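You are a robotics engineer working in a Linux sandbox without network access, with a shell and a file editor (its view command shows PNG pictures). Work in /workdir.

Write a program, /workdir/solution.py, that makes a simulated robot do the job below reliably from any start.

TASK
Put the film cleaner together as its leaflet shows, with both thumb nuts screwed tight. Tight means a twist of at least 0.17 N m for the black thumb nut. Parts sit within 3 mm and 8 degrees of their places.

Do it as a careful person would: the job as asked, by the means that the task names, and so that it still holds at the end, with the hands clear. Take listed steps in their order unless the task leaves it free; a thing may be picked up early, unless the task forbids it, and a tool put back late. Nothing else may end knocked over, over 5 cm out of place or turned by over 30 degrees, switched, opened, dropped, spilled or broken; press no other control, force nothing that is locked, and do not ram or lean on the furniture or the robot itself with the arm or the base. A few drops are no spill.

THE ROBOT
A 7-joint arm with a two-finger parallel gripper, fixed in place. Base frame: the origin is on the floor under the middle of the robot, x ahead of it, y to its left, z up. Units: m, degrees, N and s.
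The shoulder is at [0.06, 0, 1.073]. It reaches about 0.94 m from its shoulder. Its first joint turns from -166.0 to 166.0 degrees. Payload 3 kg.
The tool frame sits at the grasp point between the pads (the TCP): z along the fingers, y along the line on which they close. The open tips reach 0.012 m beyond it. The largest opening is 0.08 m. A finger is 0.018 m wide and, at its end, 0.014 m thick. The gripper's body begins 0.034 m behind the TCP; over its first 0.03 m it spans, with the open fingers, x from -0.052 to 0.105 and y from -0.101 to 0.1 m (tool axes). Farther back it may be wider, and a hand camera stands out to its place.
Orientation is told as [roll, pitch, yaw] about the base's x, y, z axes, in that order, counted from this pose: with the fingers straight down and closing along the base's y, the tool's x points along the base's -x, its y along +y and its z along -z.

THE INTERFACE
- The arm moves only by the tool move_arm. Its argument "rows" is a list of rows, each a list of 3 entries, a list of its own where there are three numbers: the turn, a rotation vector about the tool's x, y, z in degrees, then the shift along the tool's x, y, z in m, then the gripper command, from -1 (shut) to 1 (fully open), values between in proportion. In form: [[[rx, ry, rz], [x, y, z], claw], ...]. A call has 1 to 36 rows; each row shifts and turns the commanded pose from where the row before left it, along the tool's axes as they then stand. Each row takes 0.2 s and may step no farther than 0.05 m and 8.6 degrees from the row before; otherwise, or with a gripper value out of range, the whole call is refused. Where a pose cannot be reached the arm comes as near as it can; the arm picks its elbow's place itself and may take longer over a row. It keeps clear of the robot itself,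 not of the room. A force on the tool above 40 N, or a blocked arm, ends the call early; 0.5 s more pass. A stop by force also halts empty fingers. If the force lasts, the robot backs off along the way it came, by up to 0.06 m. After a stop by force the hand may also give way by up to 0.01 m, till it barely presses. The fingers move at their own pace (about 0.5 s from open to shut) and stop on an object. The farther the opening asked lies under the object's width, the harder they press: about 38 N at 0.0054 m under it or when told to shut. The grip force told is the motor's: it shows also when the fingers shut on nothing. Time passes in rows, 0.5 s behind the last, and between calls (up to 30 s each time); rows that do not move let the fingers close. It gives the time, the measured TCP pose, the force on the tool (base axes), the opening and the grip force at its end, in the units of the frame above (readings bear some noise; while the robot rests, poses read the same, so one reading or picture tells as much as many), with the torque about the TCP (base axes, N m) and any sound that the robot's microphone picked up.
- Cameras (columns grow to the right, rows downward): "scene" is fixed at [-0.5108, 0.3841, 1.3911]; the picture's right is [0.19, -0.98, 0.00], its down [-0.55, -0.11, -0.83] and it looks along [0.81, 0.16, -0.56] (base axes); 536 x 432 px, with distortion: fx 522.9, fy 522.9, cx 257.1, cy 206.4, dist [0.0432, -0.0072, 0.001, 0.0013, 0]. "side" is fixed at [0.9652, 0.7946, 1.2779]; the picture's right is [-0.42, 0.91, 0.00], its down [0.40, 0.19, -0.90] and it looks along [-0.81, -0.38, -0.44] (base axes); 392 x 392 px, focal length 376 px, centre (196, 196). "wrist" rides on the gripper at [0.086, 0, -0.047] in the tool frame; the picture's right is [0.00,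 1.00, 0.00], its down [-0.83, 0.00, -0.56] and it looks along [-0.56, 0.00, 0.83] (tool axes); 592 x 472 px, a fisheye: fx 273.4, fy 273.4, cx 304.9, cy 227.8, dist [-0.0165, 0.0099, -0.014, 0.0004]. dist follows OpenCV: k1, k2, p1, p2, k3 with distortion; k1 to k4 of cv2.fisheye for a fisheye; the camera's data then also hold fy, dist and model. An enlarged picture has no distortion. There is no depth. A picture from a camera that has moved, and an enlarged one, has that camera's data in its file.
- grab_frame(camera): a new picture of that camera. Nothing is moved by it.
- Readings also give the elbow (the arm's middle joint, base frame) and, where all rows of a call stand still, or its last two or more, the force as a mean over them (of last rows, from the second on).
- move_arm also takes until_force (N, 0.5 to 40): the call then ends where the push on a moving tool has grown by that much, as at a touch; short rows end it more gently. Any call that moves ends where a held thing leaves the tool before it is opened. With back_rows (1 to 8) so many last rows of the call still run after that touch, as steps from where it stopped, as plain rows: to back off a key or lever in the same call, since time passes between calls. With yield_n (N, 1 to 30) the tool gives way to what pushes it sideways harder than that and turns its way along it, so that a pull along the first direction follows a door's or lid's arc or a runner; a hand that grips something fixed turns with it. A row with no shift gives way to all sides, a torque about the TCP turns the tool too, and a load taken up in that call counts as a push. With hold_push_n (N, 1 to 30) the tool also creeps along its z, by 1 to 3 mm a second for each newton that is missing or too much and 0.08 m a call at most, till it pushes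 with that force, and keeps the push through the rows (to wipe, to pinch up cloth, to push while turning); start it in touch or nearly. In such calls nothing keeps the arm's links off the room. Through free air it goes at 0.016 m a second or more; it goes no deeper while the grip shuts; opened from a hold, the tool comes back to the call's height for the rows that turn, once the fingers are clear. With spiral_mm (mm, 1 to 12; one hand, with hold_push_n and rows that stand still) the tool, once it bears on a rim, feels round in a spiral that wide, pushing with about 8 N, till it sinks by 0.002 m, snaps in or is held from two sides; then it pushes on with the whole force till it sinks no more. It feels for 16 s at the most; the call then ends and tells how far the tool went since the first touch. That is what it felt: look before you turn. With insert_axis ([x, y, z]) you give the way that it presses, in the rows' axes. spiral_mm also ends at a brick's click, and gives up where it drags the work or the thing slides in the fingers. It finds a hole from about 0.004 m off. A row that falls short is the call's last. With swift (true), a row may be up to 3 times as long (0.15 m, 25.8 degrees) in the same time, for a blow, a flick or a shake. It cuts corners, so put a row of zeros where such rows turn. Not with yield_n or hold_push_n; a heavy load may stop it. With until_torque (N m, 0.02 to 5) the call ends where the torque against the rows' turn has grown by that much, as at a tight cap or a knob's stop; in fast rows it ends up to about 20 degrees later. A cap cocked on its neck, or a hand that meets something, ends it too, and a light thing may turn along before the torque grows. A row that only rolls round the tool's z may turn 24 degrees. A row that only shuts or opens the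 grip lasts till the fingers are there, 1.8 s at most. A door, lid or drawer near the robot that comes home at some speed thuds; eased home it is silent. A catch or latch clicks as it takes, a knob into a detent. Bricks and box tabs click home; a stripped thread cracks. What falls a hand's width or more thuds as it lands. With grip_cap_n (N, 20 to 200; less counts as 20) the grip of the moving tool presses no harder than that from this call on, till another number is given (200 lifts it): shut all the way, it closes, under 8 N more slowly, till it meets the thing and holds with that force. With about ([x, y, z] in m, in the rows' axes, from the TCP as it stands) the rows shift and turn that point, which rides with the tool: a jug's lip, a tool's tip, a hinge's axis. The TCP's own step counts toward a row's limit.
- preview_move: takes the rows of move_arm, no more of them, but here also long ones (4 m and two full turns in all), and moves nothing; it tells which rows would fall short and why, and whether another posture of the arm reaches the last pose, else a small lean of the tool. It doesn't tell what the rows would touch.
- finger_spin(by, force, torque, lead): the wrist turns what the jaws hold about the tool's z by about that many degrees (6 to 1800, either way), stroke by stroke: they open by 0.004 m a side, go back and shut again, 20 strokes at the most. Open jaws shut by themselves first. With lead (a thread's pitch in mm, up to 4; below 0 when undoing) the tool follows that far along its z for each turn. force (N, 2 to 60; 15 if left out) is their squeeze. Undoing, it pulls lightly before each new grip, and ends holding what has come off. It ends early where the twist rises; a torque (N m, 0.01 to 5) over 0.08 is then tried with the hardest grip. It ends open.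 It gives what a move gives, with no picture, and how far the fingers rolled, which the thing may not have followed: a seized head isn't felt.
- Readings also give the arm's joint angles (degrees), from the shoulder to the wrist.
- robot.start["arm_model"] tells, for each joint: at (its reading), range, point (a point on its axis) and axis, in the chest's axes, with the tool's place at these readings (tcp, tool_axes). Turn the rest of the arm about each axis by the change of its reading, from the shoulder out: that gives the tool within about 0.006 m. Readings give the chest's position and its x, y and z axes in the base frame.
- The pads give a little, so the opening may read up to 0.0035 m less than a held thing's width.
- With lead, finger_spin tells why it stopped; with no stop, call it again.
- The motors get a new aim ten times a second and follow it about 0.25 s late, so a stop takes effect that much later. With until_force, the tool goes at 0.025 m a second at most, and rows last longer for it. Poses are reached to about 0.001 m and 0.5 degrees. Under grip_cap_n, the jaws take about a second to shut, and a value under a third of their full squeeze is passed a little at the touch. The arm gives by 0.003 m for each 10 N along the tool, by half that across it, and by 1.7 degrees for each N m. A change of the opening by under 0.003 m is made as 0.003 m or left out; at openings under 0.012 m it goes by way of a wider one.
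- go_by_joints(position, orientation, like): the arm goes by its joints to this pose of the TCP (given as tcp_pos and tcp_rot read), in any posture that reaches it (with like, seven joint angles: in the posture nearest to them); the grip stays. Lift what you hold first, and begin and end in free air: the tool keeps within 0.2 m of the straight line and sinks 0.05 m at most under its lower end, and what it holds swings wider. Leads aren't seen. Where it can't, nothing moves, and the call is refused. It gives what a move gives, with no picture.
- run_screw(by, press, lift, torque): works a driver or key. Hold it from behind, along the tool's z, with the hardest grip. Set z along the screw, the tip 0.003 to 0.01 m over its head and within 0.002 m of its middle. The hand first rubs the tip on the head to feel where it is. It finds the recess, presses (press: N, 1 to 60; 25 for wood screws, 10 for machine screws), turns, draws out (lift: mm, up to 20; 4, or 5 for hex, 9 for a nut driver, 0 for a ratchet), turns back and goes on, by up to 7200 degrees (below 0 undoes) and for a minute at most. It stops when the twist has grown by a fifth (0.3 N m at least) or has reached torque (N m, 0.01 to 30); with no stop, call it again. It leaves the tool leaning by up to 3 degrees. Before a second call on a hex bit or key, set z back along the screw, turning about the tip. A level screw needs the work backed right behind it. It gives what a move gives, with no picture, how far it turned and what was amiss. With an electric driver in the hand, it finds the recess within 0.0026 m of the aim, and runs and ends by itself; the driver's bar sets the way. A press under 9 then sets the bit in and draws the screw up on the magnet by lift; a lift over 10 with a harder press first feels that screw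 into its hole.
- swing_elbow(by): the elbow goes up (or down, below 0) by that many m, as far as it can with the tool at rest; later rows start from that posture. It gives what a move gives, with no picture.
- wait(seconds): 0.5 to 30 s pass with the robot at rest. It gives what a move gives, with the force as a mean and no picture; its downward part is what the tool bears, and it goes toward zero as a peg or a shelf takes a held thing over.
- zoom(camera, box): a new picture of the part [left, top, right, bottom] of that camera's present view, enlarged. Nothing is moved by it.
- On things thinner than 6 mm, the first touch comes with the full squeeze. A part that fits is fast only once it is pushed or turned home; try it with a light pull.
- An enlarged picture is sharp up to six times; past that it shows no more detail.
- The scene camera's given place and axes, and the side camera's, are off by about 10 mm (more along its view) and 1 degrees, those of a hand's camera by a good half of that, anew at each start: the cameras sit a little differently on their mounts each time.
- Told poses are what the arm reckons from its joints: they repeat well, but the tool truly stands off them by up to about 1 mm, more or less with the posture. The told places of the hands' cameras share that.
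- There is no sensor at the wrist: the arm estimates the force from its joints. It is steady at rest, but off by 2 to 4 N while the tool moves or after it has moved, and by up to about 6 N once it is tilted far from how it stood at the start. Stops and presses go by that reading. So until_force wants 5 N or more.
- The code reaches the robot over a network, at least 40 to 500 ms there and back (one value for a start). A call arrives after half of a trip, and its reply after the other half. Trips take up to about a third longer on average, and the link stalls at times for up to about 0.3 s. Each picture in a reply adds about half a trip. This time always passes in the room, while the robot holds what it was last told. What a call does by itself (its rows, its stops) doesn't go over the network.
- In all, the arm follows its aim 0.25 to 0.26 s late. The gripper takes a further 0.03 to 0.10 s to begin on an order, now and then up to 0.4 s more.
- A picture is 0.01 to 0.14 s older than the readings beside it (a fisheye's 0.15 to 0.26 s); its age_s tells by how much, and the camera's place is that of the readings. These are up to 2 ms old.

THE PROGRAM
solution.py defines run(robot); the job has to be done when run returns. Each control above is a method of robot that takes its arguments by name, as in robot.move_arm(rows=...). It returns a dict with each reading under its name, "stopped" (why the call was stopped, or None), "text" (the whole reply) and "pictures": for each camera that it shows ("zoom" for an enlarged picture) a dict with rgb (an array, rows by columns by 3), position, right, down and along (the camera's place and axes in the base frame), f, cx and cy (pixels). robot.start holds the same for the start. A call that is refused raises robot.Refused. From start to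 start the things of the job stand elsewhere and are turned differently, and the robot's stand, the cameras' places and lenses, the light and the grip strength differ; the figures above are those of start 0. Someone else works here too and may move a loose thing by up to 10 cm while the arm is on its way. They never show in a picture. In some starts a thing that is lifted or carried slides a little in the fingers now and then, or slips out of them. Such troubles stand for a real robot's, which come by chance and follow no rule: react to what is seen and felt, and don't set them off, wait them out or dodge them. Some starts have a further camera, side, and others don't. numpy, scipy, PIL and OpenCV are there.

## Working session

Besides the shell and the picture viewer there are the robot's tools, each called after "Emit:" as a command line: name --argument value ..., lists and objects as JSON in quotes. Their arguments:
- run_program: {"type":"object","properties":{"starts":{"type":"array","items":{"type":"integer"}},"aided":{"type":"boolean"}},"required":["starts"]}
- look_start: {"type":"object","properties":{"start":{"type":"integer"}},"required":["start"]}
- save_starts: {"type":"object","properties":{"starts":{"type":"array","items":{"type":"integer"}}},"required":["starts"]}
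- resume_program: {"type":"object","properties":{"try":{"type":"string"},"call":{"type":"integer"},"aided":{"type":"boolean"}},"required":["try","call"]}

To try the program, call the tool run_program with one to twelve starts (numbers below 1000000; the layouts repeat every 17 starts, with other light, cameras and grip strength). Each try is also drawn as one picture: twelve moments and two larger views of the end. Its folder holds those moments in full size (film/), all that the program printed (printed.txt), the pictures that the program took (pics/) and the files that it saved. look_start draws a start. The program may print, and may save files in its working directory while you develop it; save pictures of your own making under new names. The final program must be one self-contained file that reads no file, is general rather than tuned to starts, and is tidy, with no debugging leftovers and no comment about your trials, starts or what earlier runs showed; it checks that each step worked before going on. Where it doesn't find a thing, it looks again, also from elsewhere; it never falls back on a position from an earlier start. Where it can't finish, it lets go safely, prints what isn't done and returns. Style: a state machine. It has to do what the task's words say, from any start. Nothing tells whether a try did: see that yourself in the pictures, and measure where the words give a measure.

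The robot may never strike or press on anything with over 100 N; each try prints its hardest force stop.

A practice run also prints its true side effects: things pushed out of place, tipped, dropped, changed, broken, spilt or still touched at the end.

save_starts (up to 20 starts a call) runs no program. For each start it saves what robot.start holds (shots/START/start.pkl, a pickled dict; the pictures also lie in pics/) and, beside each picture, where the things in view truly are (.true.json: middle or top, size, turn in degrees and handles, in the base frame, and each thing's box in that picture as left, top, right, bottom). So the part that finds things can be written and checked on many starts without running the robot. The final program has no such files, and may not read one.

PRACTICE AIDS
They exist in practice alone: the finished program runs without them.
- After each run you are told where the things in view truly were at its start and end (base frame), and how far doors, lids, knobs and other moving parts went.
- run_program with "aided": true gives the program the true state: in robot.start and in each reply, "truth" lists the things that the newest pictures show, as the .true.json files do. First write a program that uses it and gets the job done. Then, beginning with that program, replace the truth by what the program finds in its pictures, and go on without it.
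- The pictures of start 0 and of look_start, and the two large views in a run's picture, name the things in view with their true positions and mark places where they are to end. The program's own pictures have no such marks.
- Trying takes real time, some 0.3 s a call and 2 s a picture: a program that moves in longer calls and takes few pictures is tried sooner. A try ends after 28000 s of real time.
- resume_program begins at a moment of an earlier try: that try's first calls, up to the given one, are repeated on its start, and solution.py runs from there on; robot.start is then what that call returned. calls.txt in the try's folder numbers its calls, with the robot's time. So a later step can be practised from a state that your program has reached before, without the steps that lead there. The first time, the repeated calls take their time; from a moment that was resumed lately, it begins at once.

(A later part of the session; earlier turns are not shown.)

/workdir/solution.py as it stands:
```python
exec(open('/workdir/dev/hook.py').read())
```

```bash
cd /workdir && cat dev/hook.py | head -150; cat dev/jplot.py; grep -n "stopped in row 15\|stopped in row 12" runs/023_start36/log.txt | cut -c1-500; tail -60 runs/023_start36/joints.txt | head -45
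```

```text
# development wrapper: logs states, fits and truth; exec'd by solution.py
import glob,pickle,time,os,json
for _f in sorted(glob.glob('/workdir/src/*.py')): exec(compile(open(_f).read(),_f,'exec'))
np.set_printoptions(precision=1,suppress=True,linewidth=200,floatmode='fixed')
NAME={'white adhesive roll':WHITE_ROLL,'blue tacky roll':BLUE_ROLL,'red pressure block':BLOCK,'yellow bridge':BRIDGE,'black thumb nut':NUT}
LOG=open('log.txt','w'); JL=open('joints.txt','w'); JOB=None; SNAP=[]
def log(*a): print(f'[{Spy.n:3d} {Spy.t:5.0f}]',*a,file=LOG,flush=True)
class Spy:
    n=0; t=0; truth=None
    def __init__(s,r): s._r=r; s.start=r.start; s.Refused=r.Refused
    def __getattr__(s,name):
        def call(**k):
            r=getattr(s._r,name)(**k); Spy.n+=1; Spy.t=r.get('t',Spy.t)
            if 'joint angles' in r and name not in('zoom','grab_frame'): print(Spy.n,name,np.array(r['joint angles']),'elbow',np.array(r['elbow'])*1000,'tcp',np.array(r['tcp_pos'])*1000,np.array(r['tcp_rot']),file=JL,flush=True)
            if r.get('truth'): Spy.truth=r['truth']
            for p in (r.get('pictures') or {}).values(): p['n']=Spy.n
            if r.get('stopped') or r.get('sound') or name in('finger_spin','go_by_joints'): log('   >',name,{a:b for a,b in k.items() if a!='rows'},r.get('stopped'),r.get('sound'),r.get('fingers rolled',''),'F',r.get('wrist_force'),'gap',r.get('finger_gap'),'tcp',B(np.array(r['tcp_pos'])) if 'tcp_pos' in r else '')
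            return r
        return call
def B(p): return apply(inverse(JOB.frame),p)*1000 if JOB.frame is not None else p
def P(T):
    T=inverse(JOB.frame)@T; return f'{T[:3,3]*1000} yaw {heading(T[:3,0]):.1f} xz {90-slant(T[:3,0]):.1f} tilt {slant(T[:3,2]):.1f}'
def T(T_):
    T_=inverse(JOB.frame)@T_; return f'{T_[:3,3]*1000} z{T_[:3,2]*100} cam {heading(T_[:3,0]):.0f}'
def H(h): return f'{h[:3,3]*1000} rot {np.degrees(Rotation.from_matrix(h[:3,:3]).as_rotvec())}'
def tr(part):
    c=[t for t in Spy.truth or [] if NAME.get(t['name']) is part.kind]
    if not c: return ''
    t=min(c,key=lambda t:np.linalg.norm(np.array(t['centre'])-part.pose[:3,3]))
    return f"ERR {JOB.frame[:3,:3].T@(part.pose[:3,3]-t['centre'])*1000} dyaw {wrapped(heading(part.pose[:3,0])-t['yaw'],30 if part.kind is NUT else 180):.1f} ttilt {t['tilt']}"
_vi=View.__init__
def _v(s,picture,*a,**k): _vi(s,picture,*a,**k); s.n=picture.get('n',0)
View.__init__=_v
def snap(tag,views,parts,**k):
    SNAP.append(dict(tag=tag,n=Spy.n,views=[(v.n,v.gap) for v in views],parts=[(KINDS.index(p.kind),p.pose) for p in parts],frame=JOB.frame,leaflet=JOB.leaflet,
        mount=JOB.camera.mount,told=JOB.camera.told_mount,tint=JOB.camera.bench_tint,seated=len(JOB.seated),loose=[(KINDS.index(p.kind),p.pose) for p in JOB.loose],truth=Spy.truth,**k))
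    pickle.dump(SNAP,open('snap.pkl','wb'))
def wrap(owner,name,after):
    f=owner[name] if isinstance(owner,dict) else getattr(owner,name)
    def g(*a,**k):
        t0=time.process_time(); r=f(*a,**k); after(r,time.process_time()-t0,*a,**k); return r
    owner.__setitem__(name,g) if isinstance(owner,dict) else setattr(owner,name,g)
G=globals()
wrap(G,'spot_frame',lambda r,dt,*a:log(f'  spot {r[0]:.2f}',r[1][:2,3]*1000,round(heading(r[1][:3,0])),f'{dt:.1f}s'))
wrap(G,'find_leaflet',lambda r,dt,*a:log(f'  leaflet {r[1]:.2f}',P(r[0]),f'{dt:.1f}s'))
def _fp(r,dt,views,*a):
    log(f'  found {len(r)} in {len(views)} views {dt:.1f}s:',' | '.join(f'{p.kind.colour} {B(p.pose[:3,3]).round().astype(int)}' for p in r)); snap('survey',views,r)
wrap(G,'find_parts',_fp)
def _fl(r,dt,views,part,*a): log(f'  lie {r.score:.2f} rank {rank_of(r.part)}',P(r.part.pose),tr(r.part),f'{dt:.1f}s'); snap('lie',views,[r.part],guess=part.pose)
wrap(G,'find_lie',_fl)
wrap(Camera,'calibrate',lambda r,dt,s,*a:log(f'  calib {r[1]:.2f}',r[0][:3,3]*1000,f'{heading(r[0][:3,0]):.2f} mount',H(inverse(s.told_mount)@s.mount),'shoulder',apply(inverse(r[0]),s.arm.shoulder)*1000,f'{dt:.1f}s'))
def _al(r,dt,views,shape,guess,*a,**k):
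    if shape is FRAME: log(f'  frame {r[1]:.2f}',H(inverse(guess)@r[0]))
wrap(G,'align',_al)
def _fh(r,dt,view,held,tool,hidden):
    b=held.pose; h=inverse(tool)@r.part.pose; snap('held',[view],[r.part],guess=tool@b,tool=tool)
    log(f'  held {r.score:.2f} moved',(h-b)[:3,3]*1000,'rot',b[:3,:3]@rotation_between(b,h),'gap',JOB.arm.gap,JOB.arm.reading['grip_force'],tr(r.part))
wrap(G,'find_held',_fh)
def _fn(r,dt,views,part,hidden):
    snap('near',views,[r.part],guess=part.pose)
    log(f'  near {r.score:.2f} moved',JOB.frame[:3,:3].T@(r.part.pose-part.pose)[:3,3]*1000,f'{angle_between(r.part.pose,part.pose):.1f}',tr(r.part))
wrap(G,'find_near',_fn)
def _os(r,dt,s,views,step,before): log(f'  seat {step.kind.colour} {r[0].score:.2f} off',r[1]*1000,f'askew {r[2]:.1f}',tr(r[0].part)); snap('seat',views,[r[0].part])
wrap(Job,'off_seat',_os)
wrap(Job,'lower',lambda r,dt,s,goal,f:log(f'  lowered, {r*1000:.1f} above; err',s.frame[:3,:3].T@(s.arm.pose-goal)[:3,3]*1000,rotation_between(goal,s.arm.pose),'F',s.frame[:3,:3].T@s.arm.force,T(goal)))
def state(name):
    f=getattr(Job,name)
    def g(s):
        log(name.upper(),len(s.seated)); t0=time.process_time()
        try: r=f(s)
        except Exception as e: log('  !!',repr(e)); raise
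        if name=='plan' and r is State.APPROACH:
            t=s.task; log(f'  task {t.part.kind.colour} seats={t.seats} cost {t.cost:.1f} play {(t.grasp.gap-t.grasp.width)*1000:.0f} w {t.grasp.width*1000:.0f} hold',t.grasp.hold[:3,3]*1000,'tool',T(t.part.pose@t.grasp.hold),'' if t.shove is None else f'SHOVE {s.frame[:3,:3].T@t.shove*1000}',f'{time.process_time()-t0:.1f}s')
        return r
    setattr(Job,name,g)
for _s in State:
    if _s is not State.END: state(_s.name.lower())
def run(robot):
    global JOB
    JOB=Job(Spy(robot)); JOB.run(); log('END cpu',round(time.process_time()))

_fc=Job.final_check
def _final(s):
    f=G['filled']; vals=[]
    G['filled']=lambda *a:(vals.append(f(*a)),vals[-1])[1]
    try: return _fc(s)
    finally: G['filled']=f; log('  final',np.array(vals)*10)
Job.final_check=_final
import sys,re,numpy as np,cv2
ims=[]
for d in sys.argv[1:]:
    J=np.array([[float(v) for v in re.findall(r'-?\d+\.?\d*',l)] for l in open(d+'/joints.txt')])
    im=np.full((300,1400,3),255,np.uint8)
    for a in range(-150,151,50): cv2.line(im,(0,150-int(a*.8)),(1400,150-int(a*.8)),(220,220,220)); cv2.putText(im,str(a),(0,150-int(a*.8)),0,.35,(0,0,0))
    for n in range(0,700,50): cv2.putText(im,str(n),(30+n*2,295),0,.35,(0,0,0))
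    for k,c in ((2,(0,160,0)),(3,(0,0,255)),(5,(255,0,0)),(6,(0,180,220))):
        cv2.polylines(im,[np.c_[30+J[:,0]*2,150-J[:,k]*.8].astype(np.int32)],False,c)
    cv2.polylines(im,[np.c_[30+J[:,0]*2,150-(J[:,10]-1400)*.4].astype(np.int32)],False,(0,0,0))
    cv2.putText(im,d[-12:]+' J2 green J3 red J5 blue J6 yellow elbow z black',(40,15),0,.5,(0,0,0)); ims.append(im)
    print(d,'min',J[:,1:8].min(0),'max',J[:,1:8].max(0),'elbow z',J[:,10].min())
cv2.imwrite('/workdir/pics/a.png',np.vstack(ims))
186:[359   870]    > move_arm {'hold_push_n': 5, 'about': [8.35636285338448e-05, -0.00036538785288448006, 0.0]} stopped in row 15: the force on the tool passed its limit at 47 N (the readings are from after the stop); the commanded pose is now the measured one None  F [-4.5, -12.1, -0.5] gap 0.0 tcp [107.8   6.1 159.9]
188:[364   888]    > move_arm {} stopped in row 12: the force on the tool passed its limit at 47 N (the readings are from after the stop); the commanded pose is now the measured one None  F [-3.2, -1.1, 1.9] gap 0.0356 tcp [106.2 -28.2 161.1]
189:[364   888]   !! Setback('the arm stopped: stopped in row 12: the force on the tool passed its limit at 47 N (the readings are from after the stop); the commanded pose is now the measured one')
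329 move_arm [-39.9 -13.4 -22.7 143.2   2.0  46.0 -63.5] elbow [  39.9  -25.0 1398.0] tcp [ 282.0 -399.0 1009.7] [ 0.2 -7.3  0.0]
330 move_arm [-42.2  -4.6 -14.7 132.0  -1.3  55.1   4.1] elbow [  86.0  -52.0 1393.9] tcp [ 326.6 -411.8 1015.1] [ -0.1   2.6 -60.2]
332 move_arm [-66.8  32.5 -27.2  84.4  10.8  78.5 -37.3] elbow [ 117.0 -227.9 1300.0] tcp [  76.0 -654.3 1001.5] [  3.8  12.0 -57.3]
334 move_arm [-57.4  42.1 -17.3  73.9 -15.7  61.6 -92.8] elbow [ 185.0 -241.0 1254.9] tcp [ 260.5 -730.9  986.6] [-0.1 25.6 29.9]
336 move_arm [-34.5  29.8 -13.7  91.2 -21.6  70.3 -69.7] elbow [ 236.0 -144.9 1306.9] tcp [ 458.1 -523.0  984.1] [ 3.7 28.3 32.9]
338 move_arm [ -46.8   -7.1  -17.2  152.5  -45.1   31.2 -159.5] elbow [  68.9  -45.2 1396.0] tcp [ 236.2 -399.0  928.5] [ 21.9   4.0 134.7]
340 move_arm [ -59.3   12.3  -32.6  127.2   10.0   44.7 -129.5] elbow [  91.1 -139.0 1367.0] tcp [  45.5 -537.9  930.1] [ 1.4 -1.4 30.9]
342 move_arm [ -59.3   12.3  -32.6  127.3    9.9   44.7 -129.6] elbow [  91.1 -139.0 1367.0] tcp [  45.7 -537.8  930.2] [ 1.4 -1.3 30.9]
343 move_arm [ -52.2    8.6  -30.0  147.5    7.7   25.2 -118.4] elbow [ 100.0 -118.0 1375.1] tcp [ 107.5 -445.1  855.7] [ 0.4  0.9 29.4]
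344 move_arm [ -52.5    8.5  -29.8  147.4    8.4   25.2 -119.1] elbow [  98.9 -118.0 1375.0] tcp [ 108.1 -446.4  857.2] [ 0.0  0.7 29.5]
346 move_arm [ -57.4   18.4  -22.4  145.8   20.8   18.2 -126.3] elbow [ 126.1 -161.9 1349.1] tcp [ 108.3 -445.8  802.0] [ 0.1  0.5 27.7]
348 move_arm [ -64.8   26.1  -13.9  143.0   27.9   13.0 -132.3] elbow [ 131.9 -198.9 1321.0] tcp [ 107.2 -446.2  756.5] [ 0.1  0.0 27.7]
349 move_arm [ -64.7   26.1  -14.0  143.0   27.9   13.0 -132.3] elbow [ 132.1 -198.9 1322.1] tcp [ 107.3 -446.2  756.6] [ 0.1  0.0 27.7]
350 move_arm [ -64.7   26.1  -14.0  143.0   27.9   13.0 -132.3] elbow [ 132.1 -199.2 1321.0] tcp [ 107.2 -446.2  756.6] [ 0.1  0.0 27.7]
352 move_arm [ -61.5   21.8  -17.9  144.5   24.2   16.1 -129.3] elbow [ 127.9 -179.0 1336.9] tcp [ 107.1 -446.8  782.1] [ 0.1  0.0 27.7]
353 move_arm [-38.8  16.6 -30.7 122.7  11.8  43.6 -47.0] elbow [ 157.1 -132.1 1356.1] tcp [ 262.6 -529.1  925.7] [ -0.1   0.3 -30.1]
355 move_arm [-39.0  17.3 -30.4 123.1  12.4  42.7 -47.4] elbow [ 158.9 -133.9 1354.0] tcp [ 262.5 -528.3  918.2] [ -0.1   0.3 -30.1]
356 move_arm [-39.7  18.6 -29.6 123.6  14.0  40.7 -48.8] elbow [ 164.0 -139.0 1350.1] tcp [ 262.6 -528.1  905.0] [ -0.1  -0.1 -29.8]
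357 move_arm [-39.9  19.2 -29.3 123.6  14.4  40.3 -49.2] elbow [ 166.1 -141.0 1348.1] tcp [ 262.4 -528.1  900.5] [ -0.1  -0.1 -29.8]
358 move_arm [-40.1  19.0 -29.2 124.0  14.4  39.6 -48.1] elbow [ 164.9 -141.0 1347.9] tcp [ 262.4 -528.1  900.1] [ -0.4  -0.4 -30.9]
359 move_arm [ -55.7   18.5  -14.8  122.6    6.7   37.5 -140.1] elbow [ 142.0 -157.0 1346.9] tcp [ 252.9 -546.4  900.6] [-1.1  1.9 65.1]
360 move_arm [-17.1  31.7 -55.1 120.1  37.4  44.1  94.5] elbow [ 237.1 -124.9 1317.1] tcp [ 254.6 -550.0  898.5] [  2.5   1.0 170.3]
361 move_arm [-18.0  32.3 -55.2 119.1  37.6  43.6  94.5] elbow [ 237.2 -128.9 1314.9] tcp [ 247.7 -561.2  902.4] [  3.7   1.0 169.5]
362 move_arm [-18.0  32.3 -55.2 119.1  37.6  43.6  94.5] elbow [ 237.2 -128.9 1314.9] tcp [ 247.6 -561.1  902.3] [  3.7   1.0 169.5]
363 move_arm [-18.5  32.8 -55.3 118.8  37.6  43.1  94.3] elbow [ 238.0 -130.9 1312.9] tcp [ 241.9 -565.8  903.0] [  4.4   0.7 169.3]
364 move_arm [-21.6  22.1 -50.3 126.9  24.5  40.8  48.0] elbow [ 192.9 -120.9 1346.1] tcp [ 229.7 -521.0  901.8] [  -0.1   -1.1 -136.6]
365 move_arm [-16.6  15.3 -55.7 126.2  16.5  45.8  53.0] elbow [ 162.9 -102.0 1365.9] tcp [ 233.4 -519.1  951.4] [   0.0   -0.9 -136.0]
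366 move_arm [-22.1   0.5 -49.5 118.0   0.4  61.7 -45.1] elbow [  89.1  -79.0 1388.2] tcp [ 234.2 -520.9 1071.6] [  0.0   0.1 -26.7]
367 go_by_joints [-22.2   0.9 -49.5 117.9   0.7  61.6 -45.3] elbow [  90.0  -80.1 1388.0] tcp [ 234.3 -521.9 1070.4] [  0.0   0.1 -26.7]
368 move_arm [-18.9  13.1 -53.5 125.9  13.7  46.6  54.7] elbow [ 152.1 -100.9 1370.1] tcp [ 233.6 -519.4  960.4] [   0.1   -0.7 -135.8]
369 move_arm [-18.9  13.1 -53.5 125.9  13.7  46.6  54.7] elbow [ 152.1 -100.9 1370.1] tcp [ 233.6 -519.4  960.4] [   0.1   -0.7 -135.7]
370 move_arm [-50.1  16.4 -34.6 108.0  19.8  66.5 -98.4] elbow [ 123.1 -147.9 1356.8] tcp [ 168.6 -578.9 1012.8] [ 6.7 -8.8  4.6]
372 move_arm [ -52.9   33.3  -18.5   79.9    5.8   78.9 -165.7] elbow [ 183.1 -205.8 1294.1] tcp [ 313.6 -623.1 1010.5] [ 7.2 -8.9 94.0]
374 move_arm [ -52.9   33.2  -18.5   80.0    5.7   78.8 -165.9] elbow [ 183.1 -205.8 1294.1] tcp [ 313.4 -623.1 1010.6] [ 7.2 -8.8 94.3]
375 move_arm [-31.3  18.4 -38.4 123.0  16.8  43.6 -56.1] elbow [ 170.9 -128.0 1351.9] tcp [ 263.2 -527.4  921.6] [  0.2  -0.1 -24.5]
376 move_arm [-33.0  21.7 -36.3 123.3  19.8  40.7 -58.8] elbow [ 182.9 -138.0 1341.7] tcp [ 262.4 -527.8  894.3] [  0.1   0.0 -23.9]
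377 move_arm [-33.0  21.7 -36.3 123.1  19.7  40.9 -58.7] elbow [ 182.9 -138.0 1341.7] tcp [ 263.1 -528.6  895.0] [  0.1  -0.1 -23.8]
378 finger_spin [-11.7  33.4 -59.1 121.3  39.8  47.6 108.7] elbow [ 250.9 -111.9 1312.8] tcp [ 263.6 -529.0  893.9] [  0.0   0.0 155.8]
379 move_arm [-11.6  33.3 -59.3 121.3  39.7  47.7 108.8] elbow [ 250.1 -111.2 1314.0] tcp [ 263.7 -528.9  895.0] [ -0.1   0.0 155.8]
380 finger_spin [-15.0  30.4 -55.4 121.9  36.2  45.4 110.9] elbow [ 236.0 -116.8 1321.9] tcp [ 263.7 -528.8  893.8] [  0.0   0.3 155.8]
381 move_arm [-14.9  30.3 -55.5 121.9  36.1  45.5 111.0] elbow [ 236.0 -116.8 1321.9] tcp [ 263.6 -528.9  894.8] [  0.0   0.3 155.8]
382 finger_spin [-16.7  29.2 -53.4 122.2  33.9  44.3 112.6] elbow [ 230.0 -119.9 1324.9] tcp [ 263.3 -528.9  893.2] [  0.3   0.2 155.6]
383 move_arm [-16.5  29.0 -53.6 122.2  33.7  44.5 112.8] elbow [ 229.0 -119.0 1326.1] tcp [ 263.2 -529.0  895.3] [  0.3   0.2 155.6]
384 finger_spin [-17.7  28.4 -52.3 122.3  32.5  44.2 113.6] elbow [ 225.1 -121.0 1327.1] tcp [ 263.0 -528.6  894.1] [  0.1   0.1 155.4]
385 move_arm [-17.6  28.2 -52.4 122.3  32.4  44.3 113.7] elbow [ 225.0 -121.0 1328.1] tcp [ 262.9 -528.6  895.4] [  0.1   0.1 155.4]
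```

```bash
cd /workdir && cat src/f_plan.py
```

```text
# ---------------------------------------------------------------- planning

# The hold is the tool's pose in the part's frame; the gap is the opening to come and go with.
Grasp = namedtuple("Grasp", "cost hold width gap")
# Where a held part is let go, and from how far above it is lowered.
Placing = namedtuple("Placing", "cost pose entry")
# A part to pick up, either to seat it or to lay it elsewhere, or else to shove along a vector.
Task = namedtuple("Task", "cost part grasp seats shove", defaults=[None])

STEEPEST = 60
FIRST_LOOK, LAST_LOOK = 0.10, 0.045
RELEASE_PLAY, SHOVE_RUN_UP = 0.008, 0.004
HANDY = np.array([-0.03, -0.13, 0.0])


def raised(pose, height):
    return shift(z=height) @ pose


def backed(tool, length):
    return tool @ shift(z=-length)


def planned_hand(gap):
    return hand_shape(round(gap, 3), 0.002)


@functools.cache
def feelers(width):
    """A few points just inside the lower part of the hand, for a quick first test of grasps."""
    skins = [Shape([solid], 0.006).skin for solid in planned_hand(width + 0.005).solids]
    points = np.vstack([skin - 0.003 * np.sign(skin - skin.mean(axis=0)) for skin in skins])
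    return points[points[:, 2] > -0.07]


def rest_of(part):
    return max(part.kind.rests, key=lambda rest: rest.pose[2, :3] @ part.pose[2, :3])


def rank_of(part):
    return rest_of(part).rank


def at_rest(part, top):
    """A part as it will lie when it has been let go on the bench."""
    if part.kind in ROLLS:
        return part
    pose = turning(part.pose[:3, :3] @ rest_of(part).pose[2, :3], Z) @ part.pose
    pose[:3, 3] = *part.pose[:2, 3], top - np.min(part.kind.shape.corners @ pose[2, :3])
    return Part(part.kind, pose)


def fits(width, gap):
    """Whether shut jaws with this gap may be holding a thing of this width."""
    return -0.0045 < gap - width < 0.002


def squared(kind, grasp, gap):
    """The grasp that results when a part that was taken askew turns between the pads till it fits."""
    closing = grasp.hold[:3, 1]
    pinch = min(kind.pinches, key=lambda option: 500 * abs(gap + 0.0015 - option.width)
                + option.cost - 5 * abs(option.axis @ closing))
    hold = turning(closing, pinch.axis * np.sign(pinch.axis @ closing)) @ grasp.hold
    hold[:3, 3] = grasp.hold[:3, 3]
    return grasp._replace(hold=hold, width=pinch.width)


@functools.cache
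def drafts(kind):
    """Every hold on a kind of part that is worth trying, with its width and its cost."""
    pitches = np.arange(-180, 180, 6 if kind not in SMALL else 3)
    swings = np.array([turn(Y, pitch) @ shift(z=-PAD_MIDDLE) for pitch in pitches])
    holds = []
    for pinch, sign in itertools.product(kind.pinches, (1, -1)):
        base = shift(*pinch.spot)
        forward = unit(np.cross(X if abs(pinch.axis[2]) > 0.9 else np.cross(pinch.axis, Z), -pinch.axis))
        base[:3, :3] = np.c_[np.cross(sign * pinch.axis, forward), sign * pinch.axis, forward]
        holds.append(base @ swings)
    widths, costs = np.repeat([(round(pinch.width, 3), pinch.cost) for pinch in kind.pinches], 2 * len(pitches), axis=0).T
    return np.vstack(holds), widths, costs + 0.3 * np.tile(pitches % 90 != 0, 2 * len(kind.pinches))


def lowest(ups, holds, widths):
    """How far the hand reaches down from a part's middle, given the way up in the part's axes."""
    in_tool = np.einsum("nij,ni->nj", holds[:, :3, :3], ups)
    lows = np.sum(ups * holds[:, :3, 3], axis=1)
    for width in np.unique(widths):
        lows[widths == width] += (in_tool[widths == width] @ planned_hand(width + 0.005).hull.T).min(axis=1)
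    return lows


def seatable(kind, holds):
    """Which holds are fit to seat a part with: the camera must see it, and the fingers have room."""
    across, closing, forward, spot = np.moveaxis(holds[:, :3], 2, 0)
    if kind is NUT:
        return (forward[:, 2] < -0.997) & (np.hypot(*spot[:, :2].T) < 0.004)
    if kind is BLOCK:
        return (np.abs(closing[:, 1]) > 0.99) & (forward[:, 2] < -0.45) & (spot[:, 2] > 0.009)
    in_sight = (spot[:, 0] + 0.092 * across[:, 0]) * np.sign(across[:, 0]) > kind.shape.solids[0].corners[:, 0].max()
    return in_sight & (np.abs(forward[:, 0]) < 0.6 if kind in ROLLS else (forward[:, 2] < -0.7) & (np.abs(closing[:, 1]) > 0.98))


def layings(kind, holds, widths, worst_rank):
    """For each hold, the cost of laying the part on the bench, and the way up in the part's axes."""
    costs, ups = np.full(len(holds), np.inf), np.zeros((len(holds), 3))
    axes = holds[:, :3, 1] if kind in SMALL else np.tile(X, (len(holds), 1))
    for rest in kind.rests:
        if rest.rank > worst_rank:
            continue
        for swing in np.unique(np.linspace(-1, 1, 9) * rest.slack):
            up = Rotation.from_rotvec(np.radians(swing) * axes).apply(rest.pose[2, :3])
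            tilt = np.degrees(np.arccos(np.clip(-np.sum(up * holds[:, :3, 2], axis=1), -1, 1)))
            cost = 3 * rest.rank + 0.01 * tilt + 0.05 * abs(swing) * (kind not in ROLLS)
            better = np.flatnonzero((cost < costs) & (tilt <= STEEPEST))
            ground = (up[better] @ kind.shape.hull.T).min(axis=1)
            better = better[lowest(up[better], holds[better], widths[better]) > ground + 0.001]
            costs[better], ups[better] = cost[better], up[better]
    return costs, ups


class Space:
    """The things on the bench, and the ways for the hand among them."""

    def __init__(self, arm, frame, things):
        self.arm, self.frame, self.top, self.spots = arm, frame, frame[2, 3], {}
        self.points = np.vstack([apply(pose, shape.skin) for shape, pose in things])

    def room(self, shape, pose, most=0.012):
        """The distance between a shape and the nearest thing, up to a limit."""
        local = apply(inverse(pose), self.points)
        for axis in range(3):
            local = local[(local[:, axis] > shape.low[axis] - most)
                          & (local[:, axis] < shape.high[axis] + most)]
        return float(shape.depth(local).min(initial=most)) if len(local) else most

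    def height(self, shape, pose):
        return float(apply(pose, shape.hull)[:, 2].min() - self.top)

    def cells(self, points):
        return tuple(np.moveaxis(np.clip((points[..., :2] - self.frame[:2, 3]) / 0.003 + 200, 0, 399).astype(int), -1, 0))

    def relief(self):
        """The height of the highest thing over each cell of the bench."""
        heights = np.zeros((400, 400))
        np.maximum.at(heights, self.cells(self.points), self.points[:, 2])
        return heights

    def floating(self, part):
        """How far a part is from just touching what is under it."""
        return abs(min(self.height(part.kind.shape, part.pose), self.room(part.kind.shape, part.pose)))

    def hand_room(self, tool, gap, most=0.012):
        hand = planned_hand(gap)
        _, _, low = (extent := apply(inverse(self.frame) @ tool, hand.hull)).min(axis=0)
        return -1.0 if low < 0.001 or extent[:, 0].max() > CRATES_X else self.room(hand, tool, most)

    def within_reach(self, tool):
        """Whether the arm gets there with its wrist and forearm clear of everything."""
        joints = self.arm.forearm(tool) if slant(-tool[:3, 2]) <= STEEPEST + 1 else None
        if joints is None:
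            return False
        wrist, elbow = joints
        along = np.clip((self.points - wrist) @ unit(elbow - wrist), 0, None)
        apart = np.linalg.norm(self.points - wrist - np.outer(along, unit(elbow - wrist)), axis=1)
        x, _, z = apply(inverse(self.frame), wrist)
        return apart.min() > 0.095 and z > 0.075 and x < CRATES_X - 0.06

    def lookout(self, eye, target, mount):
        """A pose of the tool that has the camera at or near the eye, facing the target."""
        for pull in np.arange(0.0, 0.13, 0.03):
            spot = eye + pull * unit((self.arm.comfortable(eye) - eye))
            options = []
            for yaw in range(0, 360, 30):
                tool = downward(np.zeros(3), yaw)
                along, wanted = (tool @ mount)[:3, 2], unit(target - spot)
                off = np.degrees(np.arccos(np.clip(along @ wanted, -1, 1)))
                for tilt in {max(0.0, off - 10), max(0.0, off - 22)}:
                    pose = turn(unit(np.cross(along, wanted)), tilt) @ tool
                    pose[:3, 3] = spot - pose[:3, :3] @ mount[:3, 3]
                    swing = abs(self.arm.split(pose)[1] - self.arm.split(self.arm.pose)[1])
                    if tilt < 35:
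                        options.append((off - 0.5 * tilt + 0.08 * swing, pose))
            for _, pose in sorted(options, key=lambda option: option[0]):
                if not self.arm.beyond(pose) and self.hand_room(pose, 0.08, 0.03) >= 0.03 and self.within_reach(pose):
                    return pose
        return None

    def grasps(self, part, surcharge=0.0, failed=()):
        """The grasps that the hand can get to, roughly the best first."""
        holds, widths, costs = drafts(part.kind)
        up = part.pose[2, :3]
        tilts = np.degrees(np.arccos(np.clip(-holds[:, :3, 2] @ up, -1, 1)))
        costs = costs + 0.02 * tilts
        for tool in failed:
            hold = inverse(part.pose) @ tool
            alike = np.sum(holds[:, :3, :3] * hold[:3, :3], axis=(1, 2)) > 2.95
            costs = costs + 2 * (alike & (np.linalg.norm(holds[:, :3, 3] - hold[:3, 3], axis=1) < 0.013))
        order = np.argsort(costs + surcharge, kind="stable")
        order = order[np.isfinite((costs + surcharge)[order]) & (tilts[order] <= STEEPEST)]
        lows = lowest(np.tile(up, (len(order), 1)), holds[order], widths[order])
        order = order[lows + part.pose[2, 3] - self.top > 0.001]
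        for batch in np.array_split(order, len(order) // 300 + 1):
            tools, free = part.pose @ holds[batch], np.zeros(len(batch), bool)
            for width in np.unique(widths[batch]):
                some = widths[batch] == width
                points = feelers(width) @ tools[some, :3, :3].transpose(0, 2, 1) + tools[some, None, :3, 3]
                free[some] = np.all(points[..., 2] > self.relief[self.cells(points)], axis=1)
            yield from filter(None, (self.grasp(part, holds[k], widths[k], costs[k]) for k in batch[free]))

    def grasp(self, part, hold, width, cost=0.0, need=0.0012):
        """This hold with the best opening for it, if the way in and the way up are clear."""
        tool = part.pose @ hold
        if self.arm.beyond(tool) or self.hand_room(tool, width + 0.005) < need:
            return None
        best = None
        for play, penalty in ((0.016, 0.0), (0.009, 0.3), (0.005, 0.9)):
            room = 1.0
            for back in (0.0, 0.012, 0.025, LAST_LOOK, 0.07, FIRST_LOOK):
                room = min(room, self.hand_room(backed(tool, back), width + play))
                if room < need:
                    break
            else:
                total = cost + penalty + 200 * max(0.0, 0.006 - room)
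                if best is None or total < best.cost:
                    best = Grasp(total, hold, width, width + play)
                if room >= 0.006:
                    break
        if best is None or not all(self.within_reach(pose) for pose in (tool, backed(tool, FIRST_LOOK), raised(tool, 0.04))):
            return None
        lifts = (self.hand_room(raised(tool, up), width) for up in np.arange(0.01, 0.16, 0.012))
        return best if all(room > need for room in lifts) else None

    def seating(self, step, hold, width, near=None):
        """The best way to bring a held part down to its place, keeping near a pose of the tool."""
        kind, gap = step.kind, width + RELEASE_PLAY
        if not seatable(kind, hold[None])[0]:
            return None
        entry = UPRIGHT_TOP + 0.014 - step.pose[2, 3] if kind in ROLLS else 0.024
        best = None
        for symmetry in kind.symmetries:
            seat = self.frame @ step.pose @ symmetry
            tool = seat @ hold
            cost = 0.012 * slant(-tool[:3, 2]) + 0.004 * abs(self.arm.off_centre(tool)) * (1 if kind is NUT else 0.3)
            cost += 0.0 if near is None else 0.05 * angle_between(near, tool)
            if slant(-tool[:3, 2]) > (40 if kind in ROLLS else STEEPEST) or best is not None and cost >= best.cost:
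                continue
            drop, least = entry + 0.03, 1.0
            while drop > 0:
                room = self.hand_room(raised(tool, drop), gap, 0.02)
                lower = max(0.0, drop - max(room, 0.003))
                if self.hand_room(raised(tool, lower), gap) < (0.0025 if kind in ROLLS else 0.0003):
                    break
                drop, least = lower, min(least, room)
            cost += 50 * drop + 100 * max(0.0, 0.005 - least)
            if drop > (max(0.0, entry - 0.024) if kind in ROLLS else 0.003) or best is not None and cost >= best.cost:
                continue
            down = raised(tool, drop)
            leaving = (self.hand_room(backed(down, back), gap) for back in np.arange(0.01, 0.07, 0.01))
            if all(room > 0.0003 for room in leaving) and self.within_reach(down) and self.within_reach(raised(tool, entry)):
                best = Placing(cost, raised(seat, drop), entry - drop)
        return best

    def free_spots(self, kind):
        """Bare places on the bench, the handiest first."""
        if kind not in self.spots:
            step = 0.06 if kind in SMALL else 0.03
            spots = [(x, y) for x in np.arange(-0.15, 0.37, step) for y in (-0.13, -0.10, 0.11, 0.14)[::round(step / 0.03)]]
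            spots.sort(key=lambda spot: np.hypot(spot[0] - HANDY[0], 2 * (spot[1] - HANDY[1])))
            size = np.abs(kind.shape.corners[:, :2]).max(axis=0) + (0.03 if kind in SMALL else np.array([0.012, 0.025]))
            patch = Shape([box(both(size[0]), both(size[1]), (-0.001, 0.2), drawn=False)])
            places = [upright([*spot, 0.0], yaw) for spot in spots for yaw in (90, 270, 0, 180, 45, 135, 225, 315)]
            places = [self.frame @ place for place in places if apply(place, patch.corners)[:, 1].min() > BENCH_FRONT - 0.002]
            self.spots[kind] = [place for place in places if self.room(patch, place) > 0]
        return self.spots[kind]

    def settings_down(self, kind, hold, width, worst_rank):
        """Ways to lay a held part on a bare place, as near to the right way up as may be."""
        (cost,), (up,) = layings(kind, hold[None], np.array([round(width, 3)]), worst_rank)
        return self.bare_places(kind, hold, width, up, cost) if np.isfinite(cost) else iter(())

    def bare_places(self, kind, hold, width, up, cost=0.0):
        """Ways to lay a held part on a bare place with a given direction of it pointing up."""
        lying = raised(turning(up, Z), -np.min(kind.shape.corners @ up))
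        for spot in self.free_spots(kind):
            tool = spot @ lying @ hold
            path = [raised(tool, height) for height in (0.0, 0.02, 0.05, 0.09)] + [backed(tool, 0.06)]
            if not self.arm.beyond(tool) and all(self.room(planned_hand(width + 0.012), pose) > 0.006 for pose in path) \
                    and self.within_reach(tool) and self.within_reach(path[2]):
                yield Placing(cost, spot @ lying, 0.02)

    def task(self, part, step, failed, worst_rank):
        """The best way to take a part to its seat, if a step is given, or else to a bare place."""
        kind, (holds, widths, _) = part.kind, drafts(part.kind)

        def cheapest(surcharge, placing, seats):
            grasps = itertools.islice(self.grasps(part, surcharge, failed), 40)
            pairs = ((grasp, placing(grasp)) for grasp in grasps)
            tasks = (Task(grasp.cost + placed.cost + 4 * (not seats), part, grasp, seats) for grasp, placed in pairs if placed)
            return min(itertools.islice(tasks, 6), key=lambda task: task.cost, default=None)

        direct = step and cheapest(np.where(seatable(kind, holds), 0, np.inf),
                                   lambda grasp: self.seating(step, grasp.hold, grasp.width), True)
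        if direct and direct.cost < 5:
            return direct
        aside = cheapest(layings(kind, holds, widths, worst_rank)[0],
                         lambda grasp: next(self.settings_down(kind, grasp.hold, grasp.width, worst_rank), None), False)
        return min(filter(None, (direct, aside)), key=lambda task: task.cost, default=None)

    def staging(self, kind, hold, width, step):
        """Where to lay a held part; if a step is given, so that the next grasp brings it nearer to its seat."""
        placings = list(itertools.islice(self.settings_down(kind, hold, width, 9), 40 if step else 1))
        for placing in placings if step else ():
            part = at_rest(Part(kind, placing.pose), self.top)
            if self.task(part, step, (), rank_of(part) - 1):
                return placing
        return next(itertools.chain(placings, self.bare_places(kind, hold, width, -hold[:3, 2])), None)

    def free_way(self, tool, length):
        """Whether the shut fingers can come to a pose along their own axis."""
        return all(self.hand_room(backed(tool, back), 0.0) > 0.001 for back in np.arange(0, length, 0.012)) \
            and self.within_reach(tool) and self.within_reach(backed(tool, length))

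    def behind(self, part, spot, direction):
        """Poses in which the shut fingers can be put behind a spot of a part, the most upright first."""
        hand, body = planned_hand(0.0), apply(part.pose, part.kind.shape.skin)
        leans = [np.eye(4)] + [turn(turn(Z, way)[:3, 0], lean) for lean in (15, 30, 45) for way in range(0, 360, 45)]
        for lean, yaw, depth in itertools.product(leans, range(0, 360, 90), (0.008, 0.005, 0.002)):
            tool = upright(spot, heading(direction)) @ lean @ downward(np.zeros(3), yaw)
            sink = max(spot[2] - depth, self.top + 0.0015) - apply(tool, hand.hull)[:, 2].min()
            tool = tool @ shift(z=sink / tool[2, 2])
            tips = apply(tool, hand.skin)
            tips = tips[tips[:, 2] < body[:, 2].max() + 0.002]
            if len(tips) and np.linalg.norm(tips - tool[:3, 3], axis=1).max() < 0.045:
                tool = shift(*direction * (np.min(body @ direction) - np.max(tips @ direction) - SHOVE_RUN_UP)) @ tool
                if not self.arm.beyond(tool) and self.free_way(tool, FIRST_LOOK):
                    yield tool

    def shoves(self, part, bare, spot, direction, pivot):
        """Shoves of a part at a spot, by their length; the part slides, or swings about a pivot."""
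        shape, ends = part.kind.shape, []
        snug = min(0.0, bare.room(shape, raised(part.pose, 0.003))) - 0.002
        for length in np.arange(0.01, 0.125 if pivot is None else 0.075, 0.01):
            move = shift(*length * direction)
            if pivot is not None:
                move = about(pivot, heading(spot + length * direction - pivot) - heading(spot - pivot))
            if bare.room(shape, raised(move @ part.pose, 0.003)) < snug or \
                    apply(inverse(self.frame) @ move @ part.pose, shape.hull)[:, 1].min() < BENCH_FRONT + 0.03:
                break
            ends.append(move @ part.pose)
        crowded, done = np.cumsum([self.room(shape, raised(end, 0.003)) < -0.001 for end in ends]) > 0, 0
        for tool in self.behind(part, spot, direction) if len(ends) > 1 else ():
            for count, end in enumerate(ends, 1):
                vector = (0.01 * count + SHOVE_RUN_UP) * direction
                if self.hand_room(shift(*vector) @ tool, 0.0) < 0.001:
                    break
                if count > done and count % 2 == 0 and self.free_way(shift(*vector) @ tool, 0.04):
                    done, grasp = count, next(bare.grasps(Part(part.kind, end)), None)
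                    cost = grasp.cost + 0.05 * count if grasp else 20 + 30 * distance(end, self.frame @ shift(*HANDY))
                    cost += 0.03 * slant(-tool[:3, 2]) + 3 * crowded[count - 1]
                    yield Task(cost, part, Grasp(cost, inverse(part.pose) @ tool, 0.0, 0.0), False, vector)
            if done >= len(ends) - 1:
                return

    def shove(self, part, bare, dice):
        """A shove that brings a part to where it can be taken, or at least to a handier place."""
        middle, half = part.pose[:3, 3], part.pose[:3, 0] * part.kind.shape.solids[0].corners[:, 0].max()
        if part.kind in SMALL:
            ways = [(middle, turn(Z, yaw)[:3, 0], None) for yaw in np.arange(0, 360, 45) + heading(self.frame[:3, 0])]
        else:
            along = unit(half * [1, 1, 0])
            ways = [(middle - end * half, end * along, None) for end in (-1, 1)]
            ways += [(middle + 0.8 * end * half, side * np.cross(Z, along), middle - 0.5 * end * half if end else None)
                     for end in (-1, 0, 1) for side in (-1, 1)]
        tasks = (task for way in ways for task in self.shoves(part, bare, *way))
        return min(tasks, key=lambda task: task.cost + dice.uniform(0, 1), default=None)

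    def climb(self, pose, level):
        """Waypoints up to a level: straight up as far as the arm can, then towards easier reach."""
        heights = np.linspace(max(0.0, level - pose[2, 3]), 0.0, 7)
        straight = next((raised(pose, height) for height in heights if self.arm.forearm(raised(pose, height))), pose)
        top = raised(pose, heights[0])
        for _ in range(8):
            if self.arm.forearm(top):
                break
            top = shift(*0.02 * unit(self.arm.comfortable(top[:3, 3]) - top[:3, 3])) @ top
        return [straight, top]

    def route(self, start, end, gap, load=None):
        """Waypoints that rise from start, cross over everything as low as may be, and sink to end."""
        def apart(a, b):
            return distance(a, b) + 0.002 * angle_between(a, b)

        def lack(pose):
            slack = min(0.012, 0.3 * apart(pose, start), 0.3 * apart(pose, end))
            moving = [(planned_hand(gap), pose)] + ([(load.kind.shape, pose @ load.pose)] if load else [])
            return max(max(slack - self.room(*body), 3 * slack - self.height(*body)) for body in moving)

        routes = []
        for level in self.top + np.array([0.07, 0.11, 0.15, 0.19, 0.22, 0.25, 0.29, 0.33]):
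            stops = self.climb(start, level) + self.climb(end, level)[::-1]
            poses = [pose for a, b in itertools.pairwise(stops) for pose in self.arm.between(a, b, 0.012)]
            worst = max(map(lack, poses))
            if worst <= 0 and all(self.within_reach(pose) for pose in poses[3:-1:4]):
                return stops + [end]
            routes.append((max(worst, 0), stops + [end]))
        return min(routes, key=lambda route: route[0])[1]
```

```bash
cd /workdir && sed -n 355,366p runs/023_start36/calls.txt | cut -c1-420; ls runs/023_start36 runs/023_start36/film
```

```text
355 846.1 s move_arm
356 847.7 s move_arm
357 849.5 s move_arm
358 866.8 s move_arm
359 870.5 s move_arm
360 878.1 s move_arm
361 880.6 s move_arm
362 881.5 s move_arm
363 884.2 s move_arm
364 887.5 s move_arm
365 889.5 s move_arm
366 893.7 s move_arm
runs/023_start36:
calls.txt
film
film.png
joints.txt
log.txt
pics
printed.txt
snap.pkl
solution.py

runs/023_start36/film:
00_0s.png
01_29s.png
02_74s.png
03_116s.png
04_181s.png
05_255s.png
06_350s.png
07_488s.png
08_718s.png
09_867s.png
10_1026s.png
11_1146s.png
```

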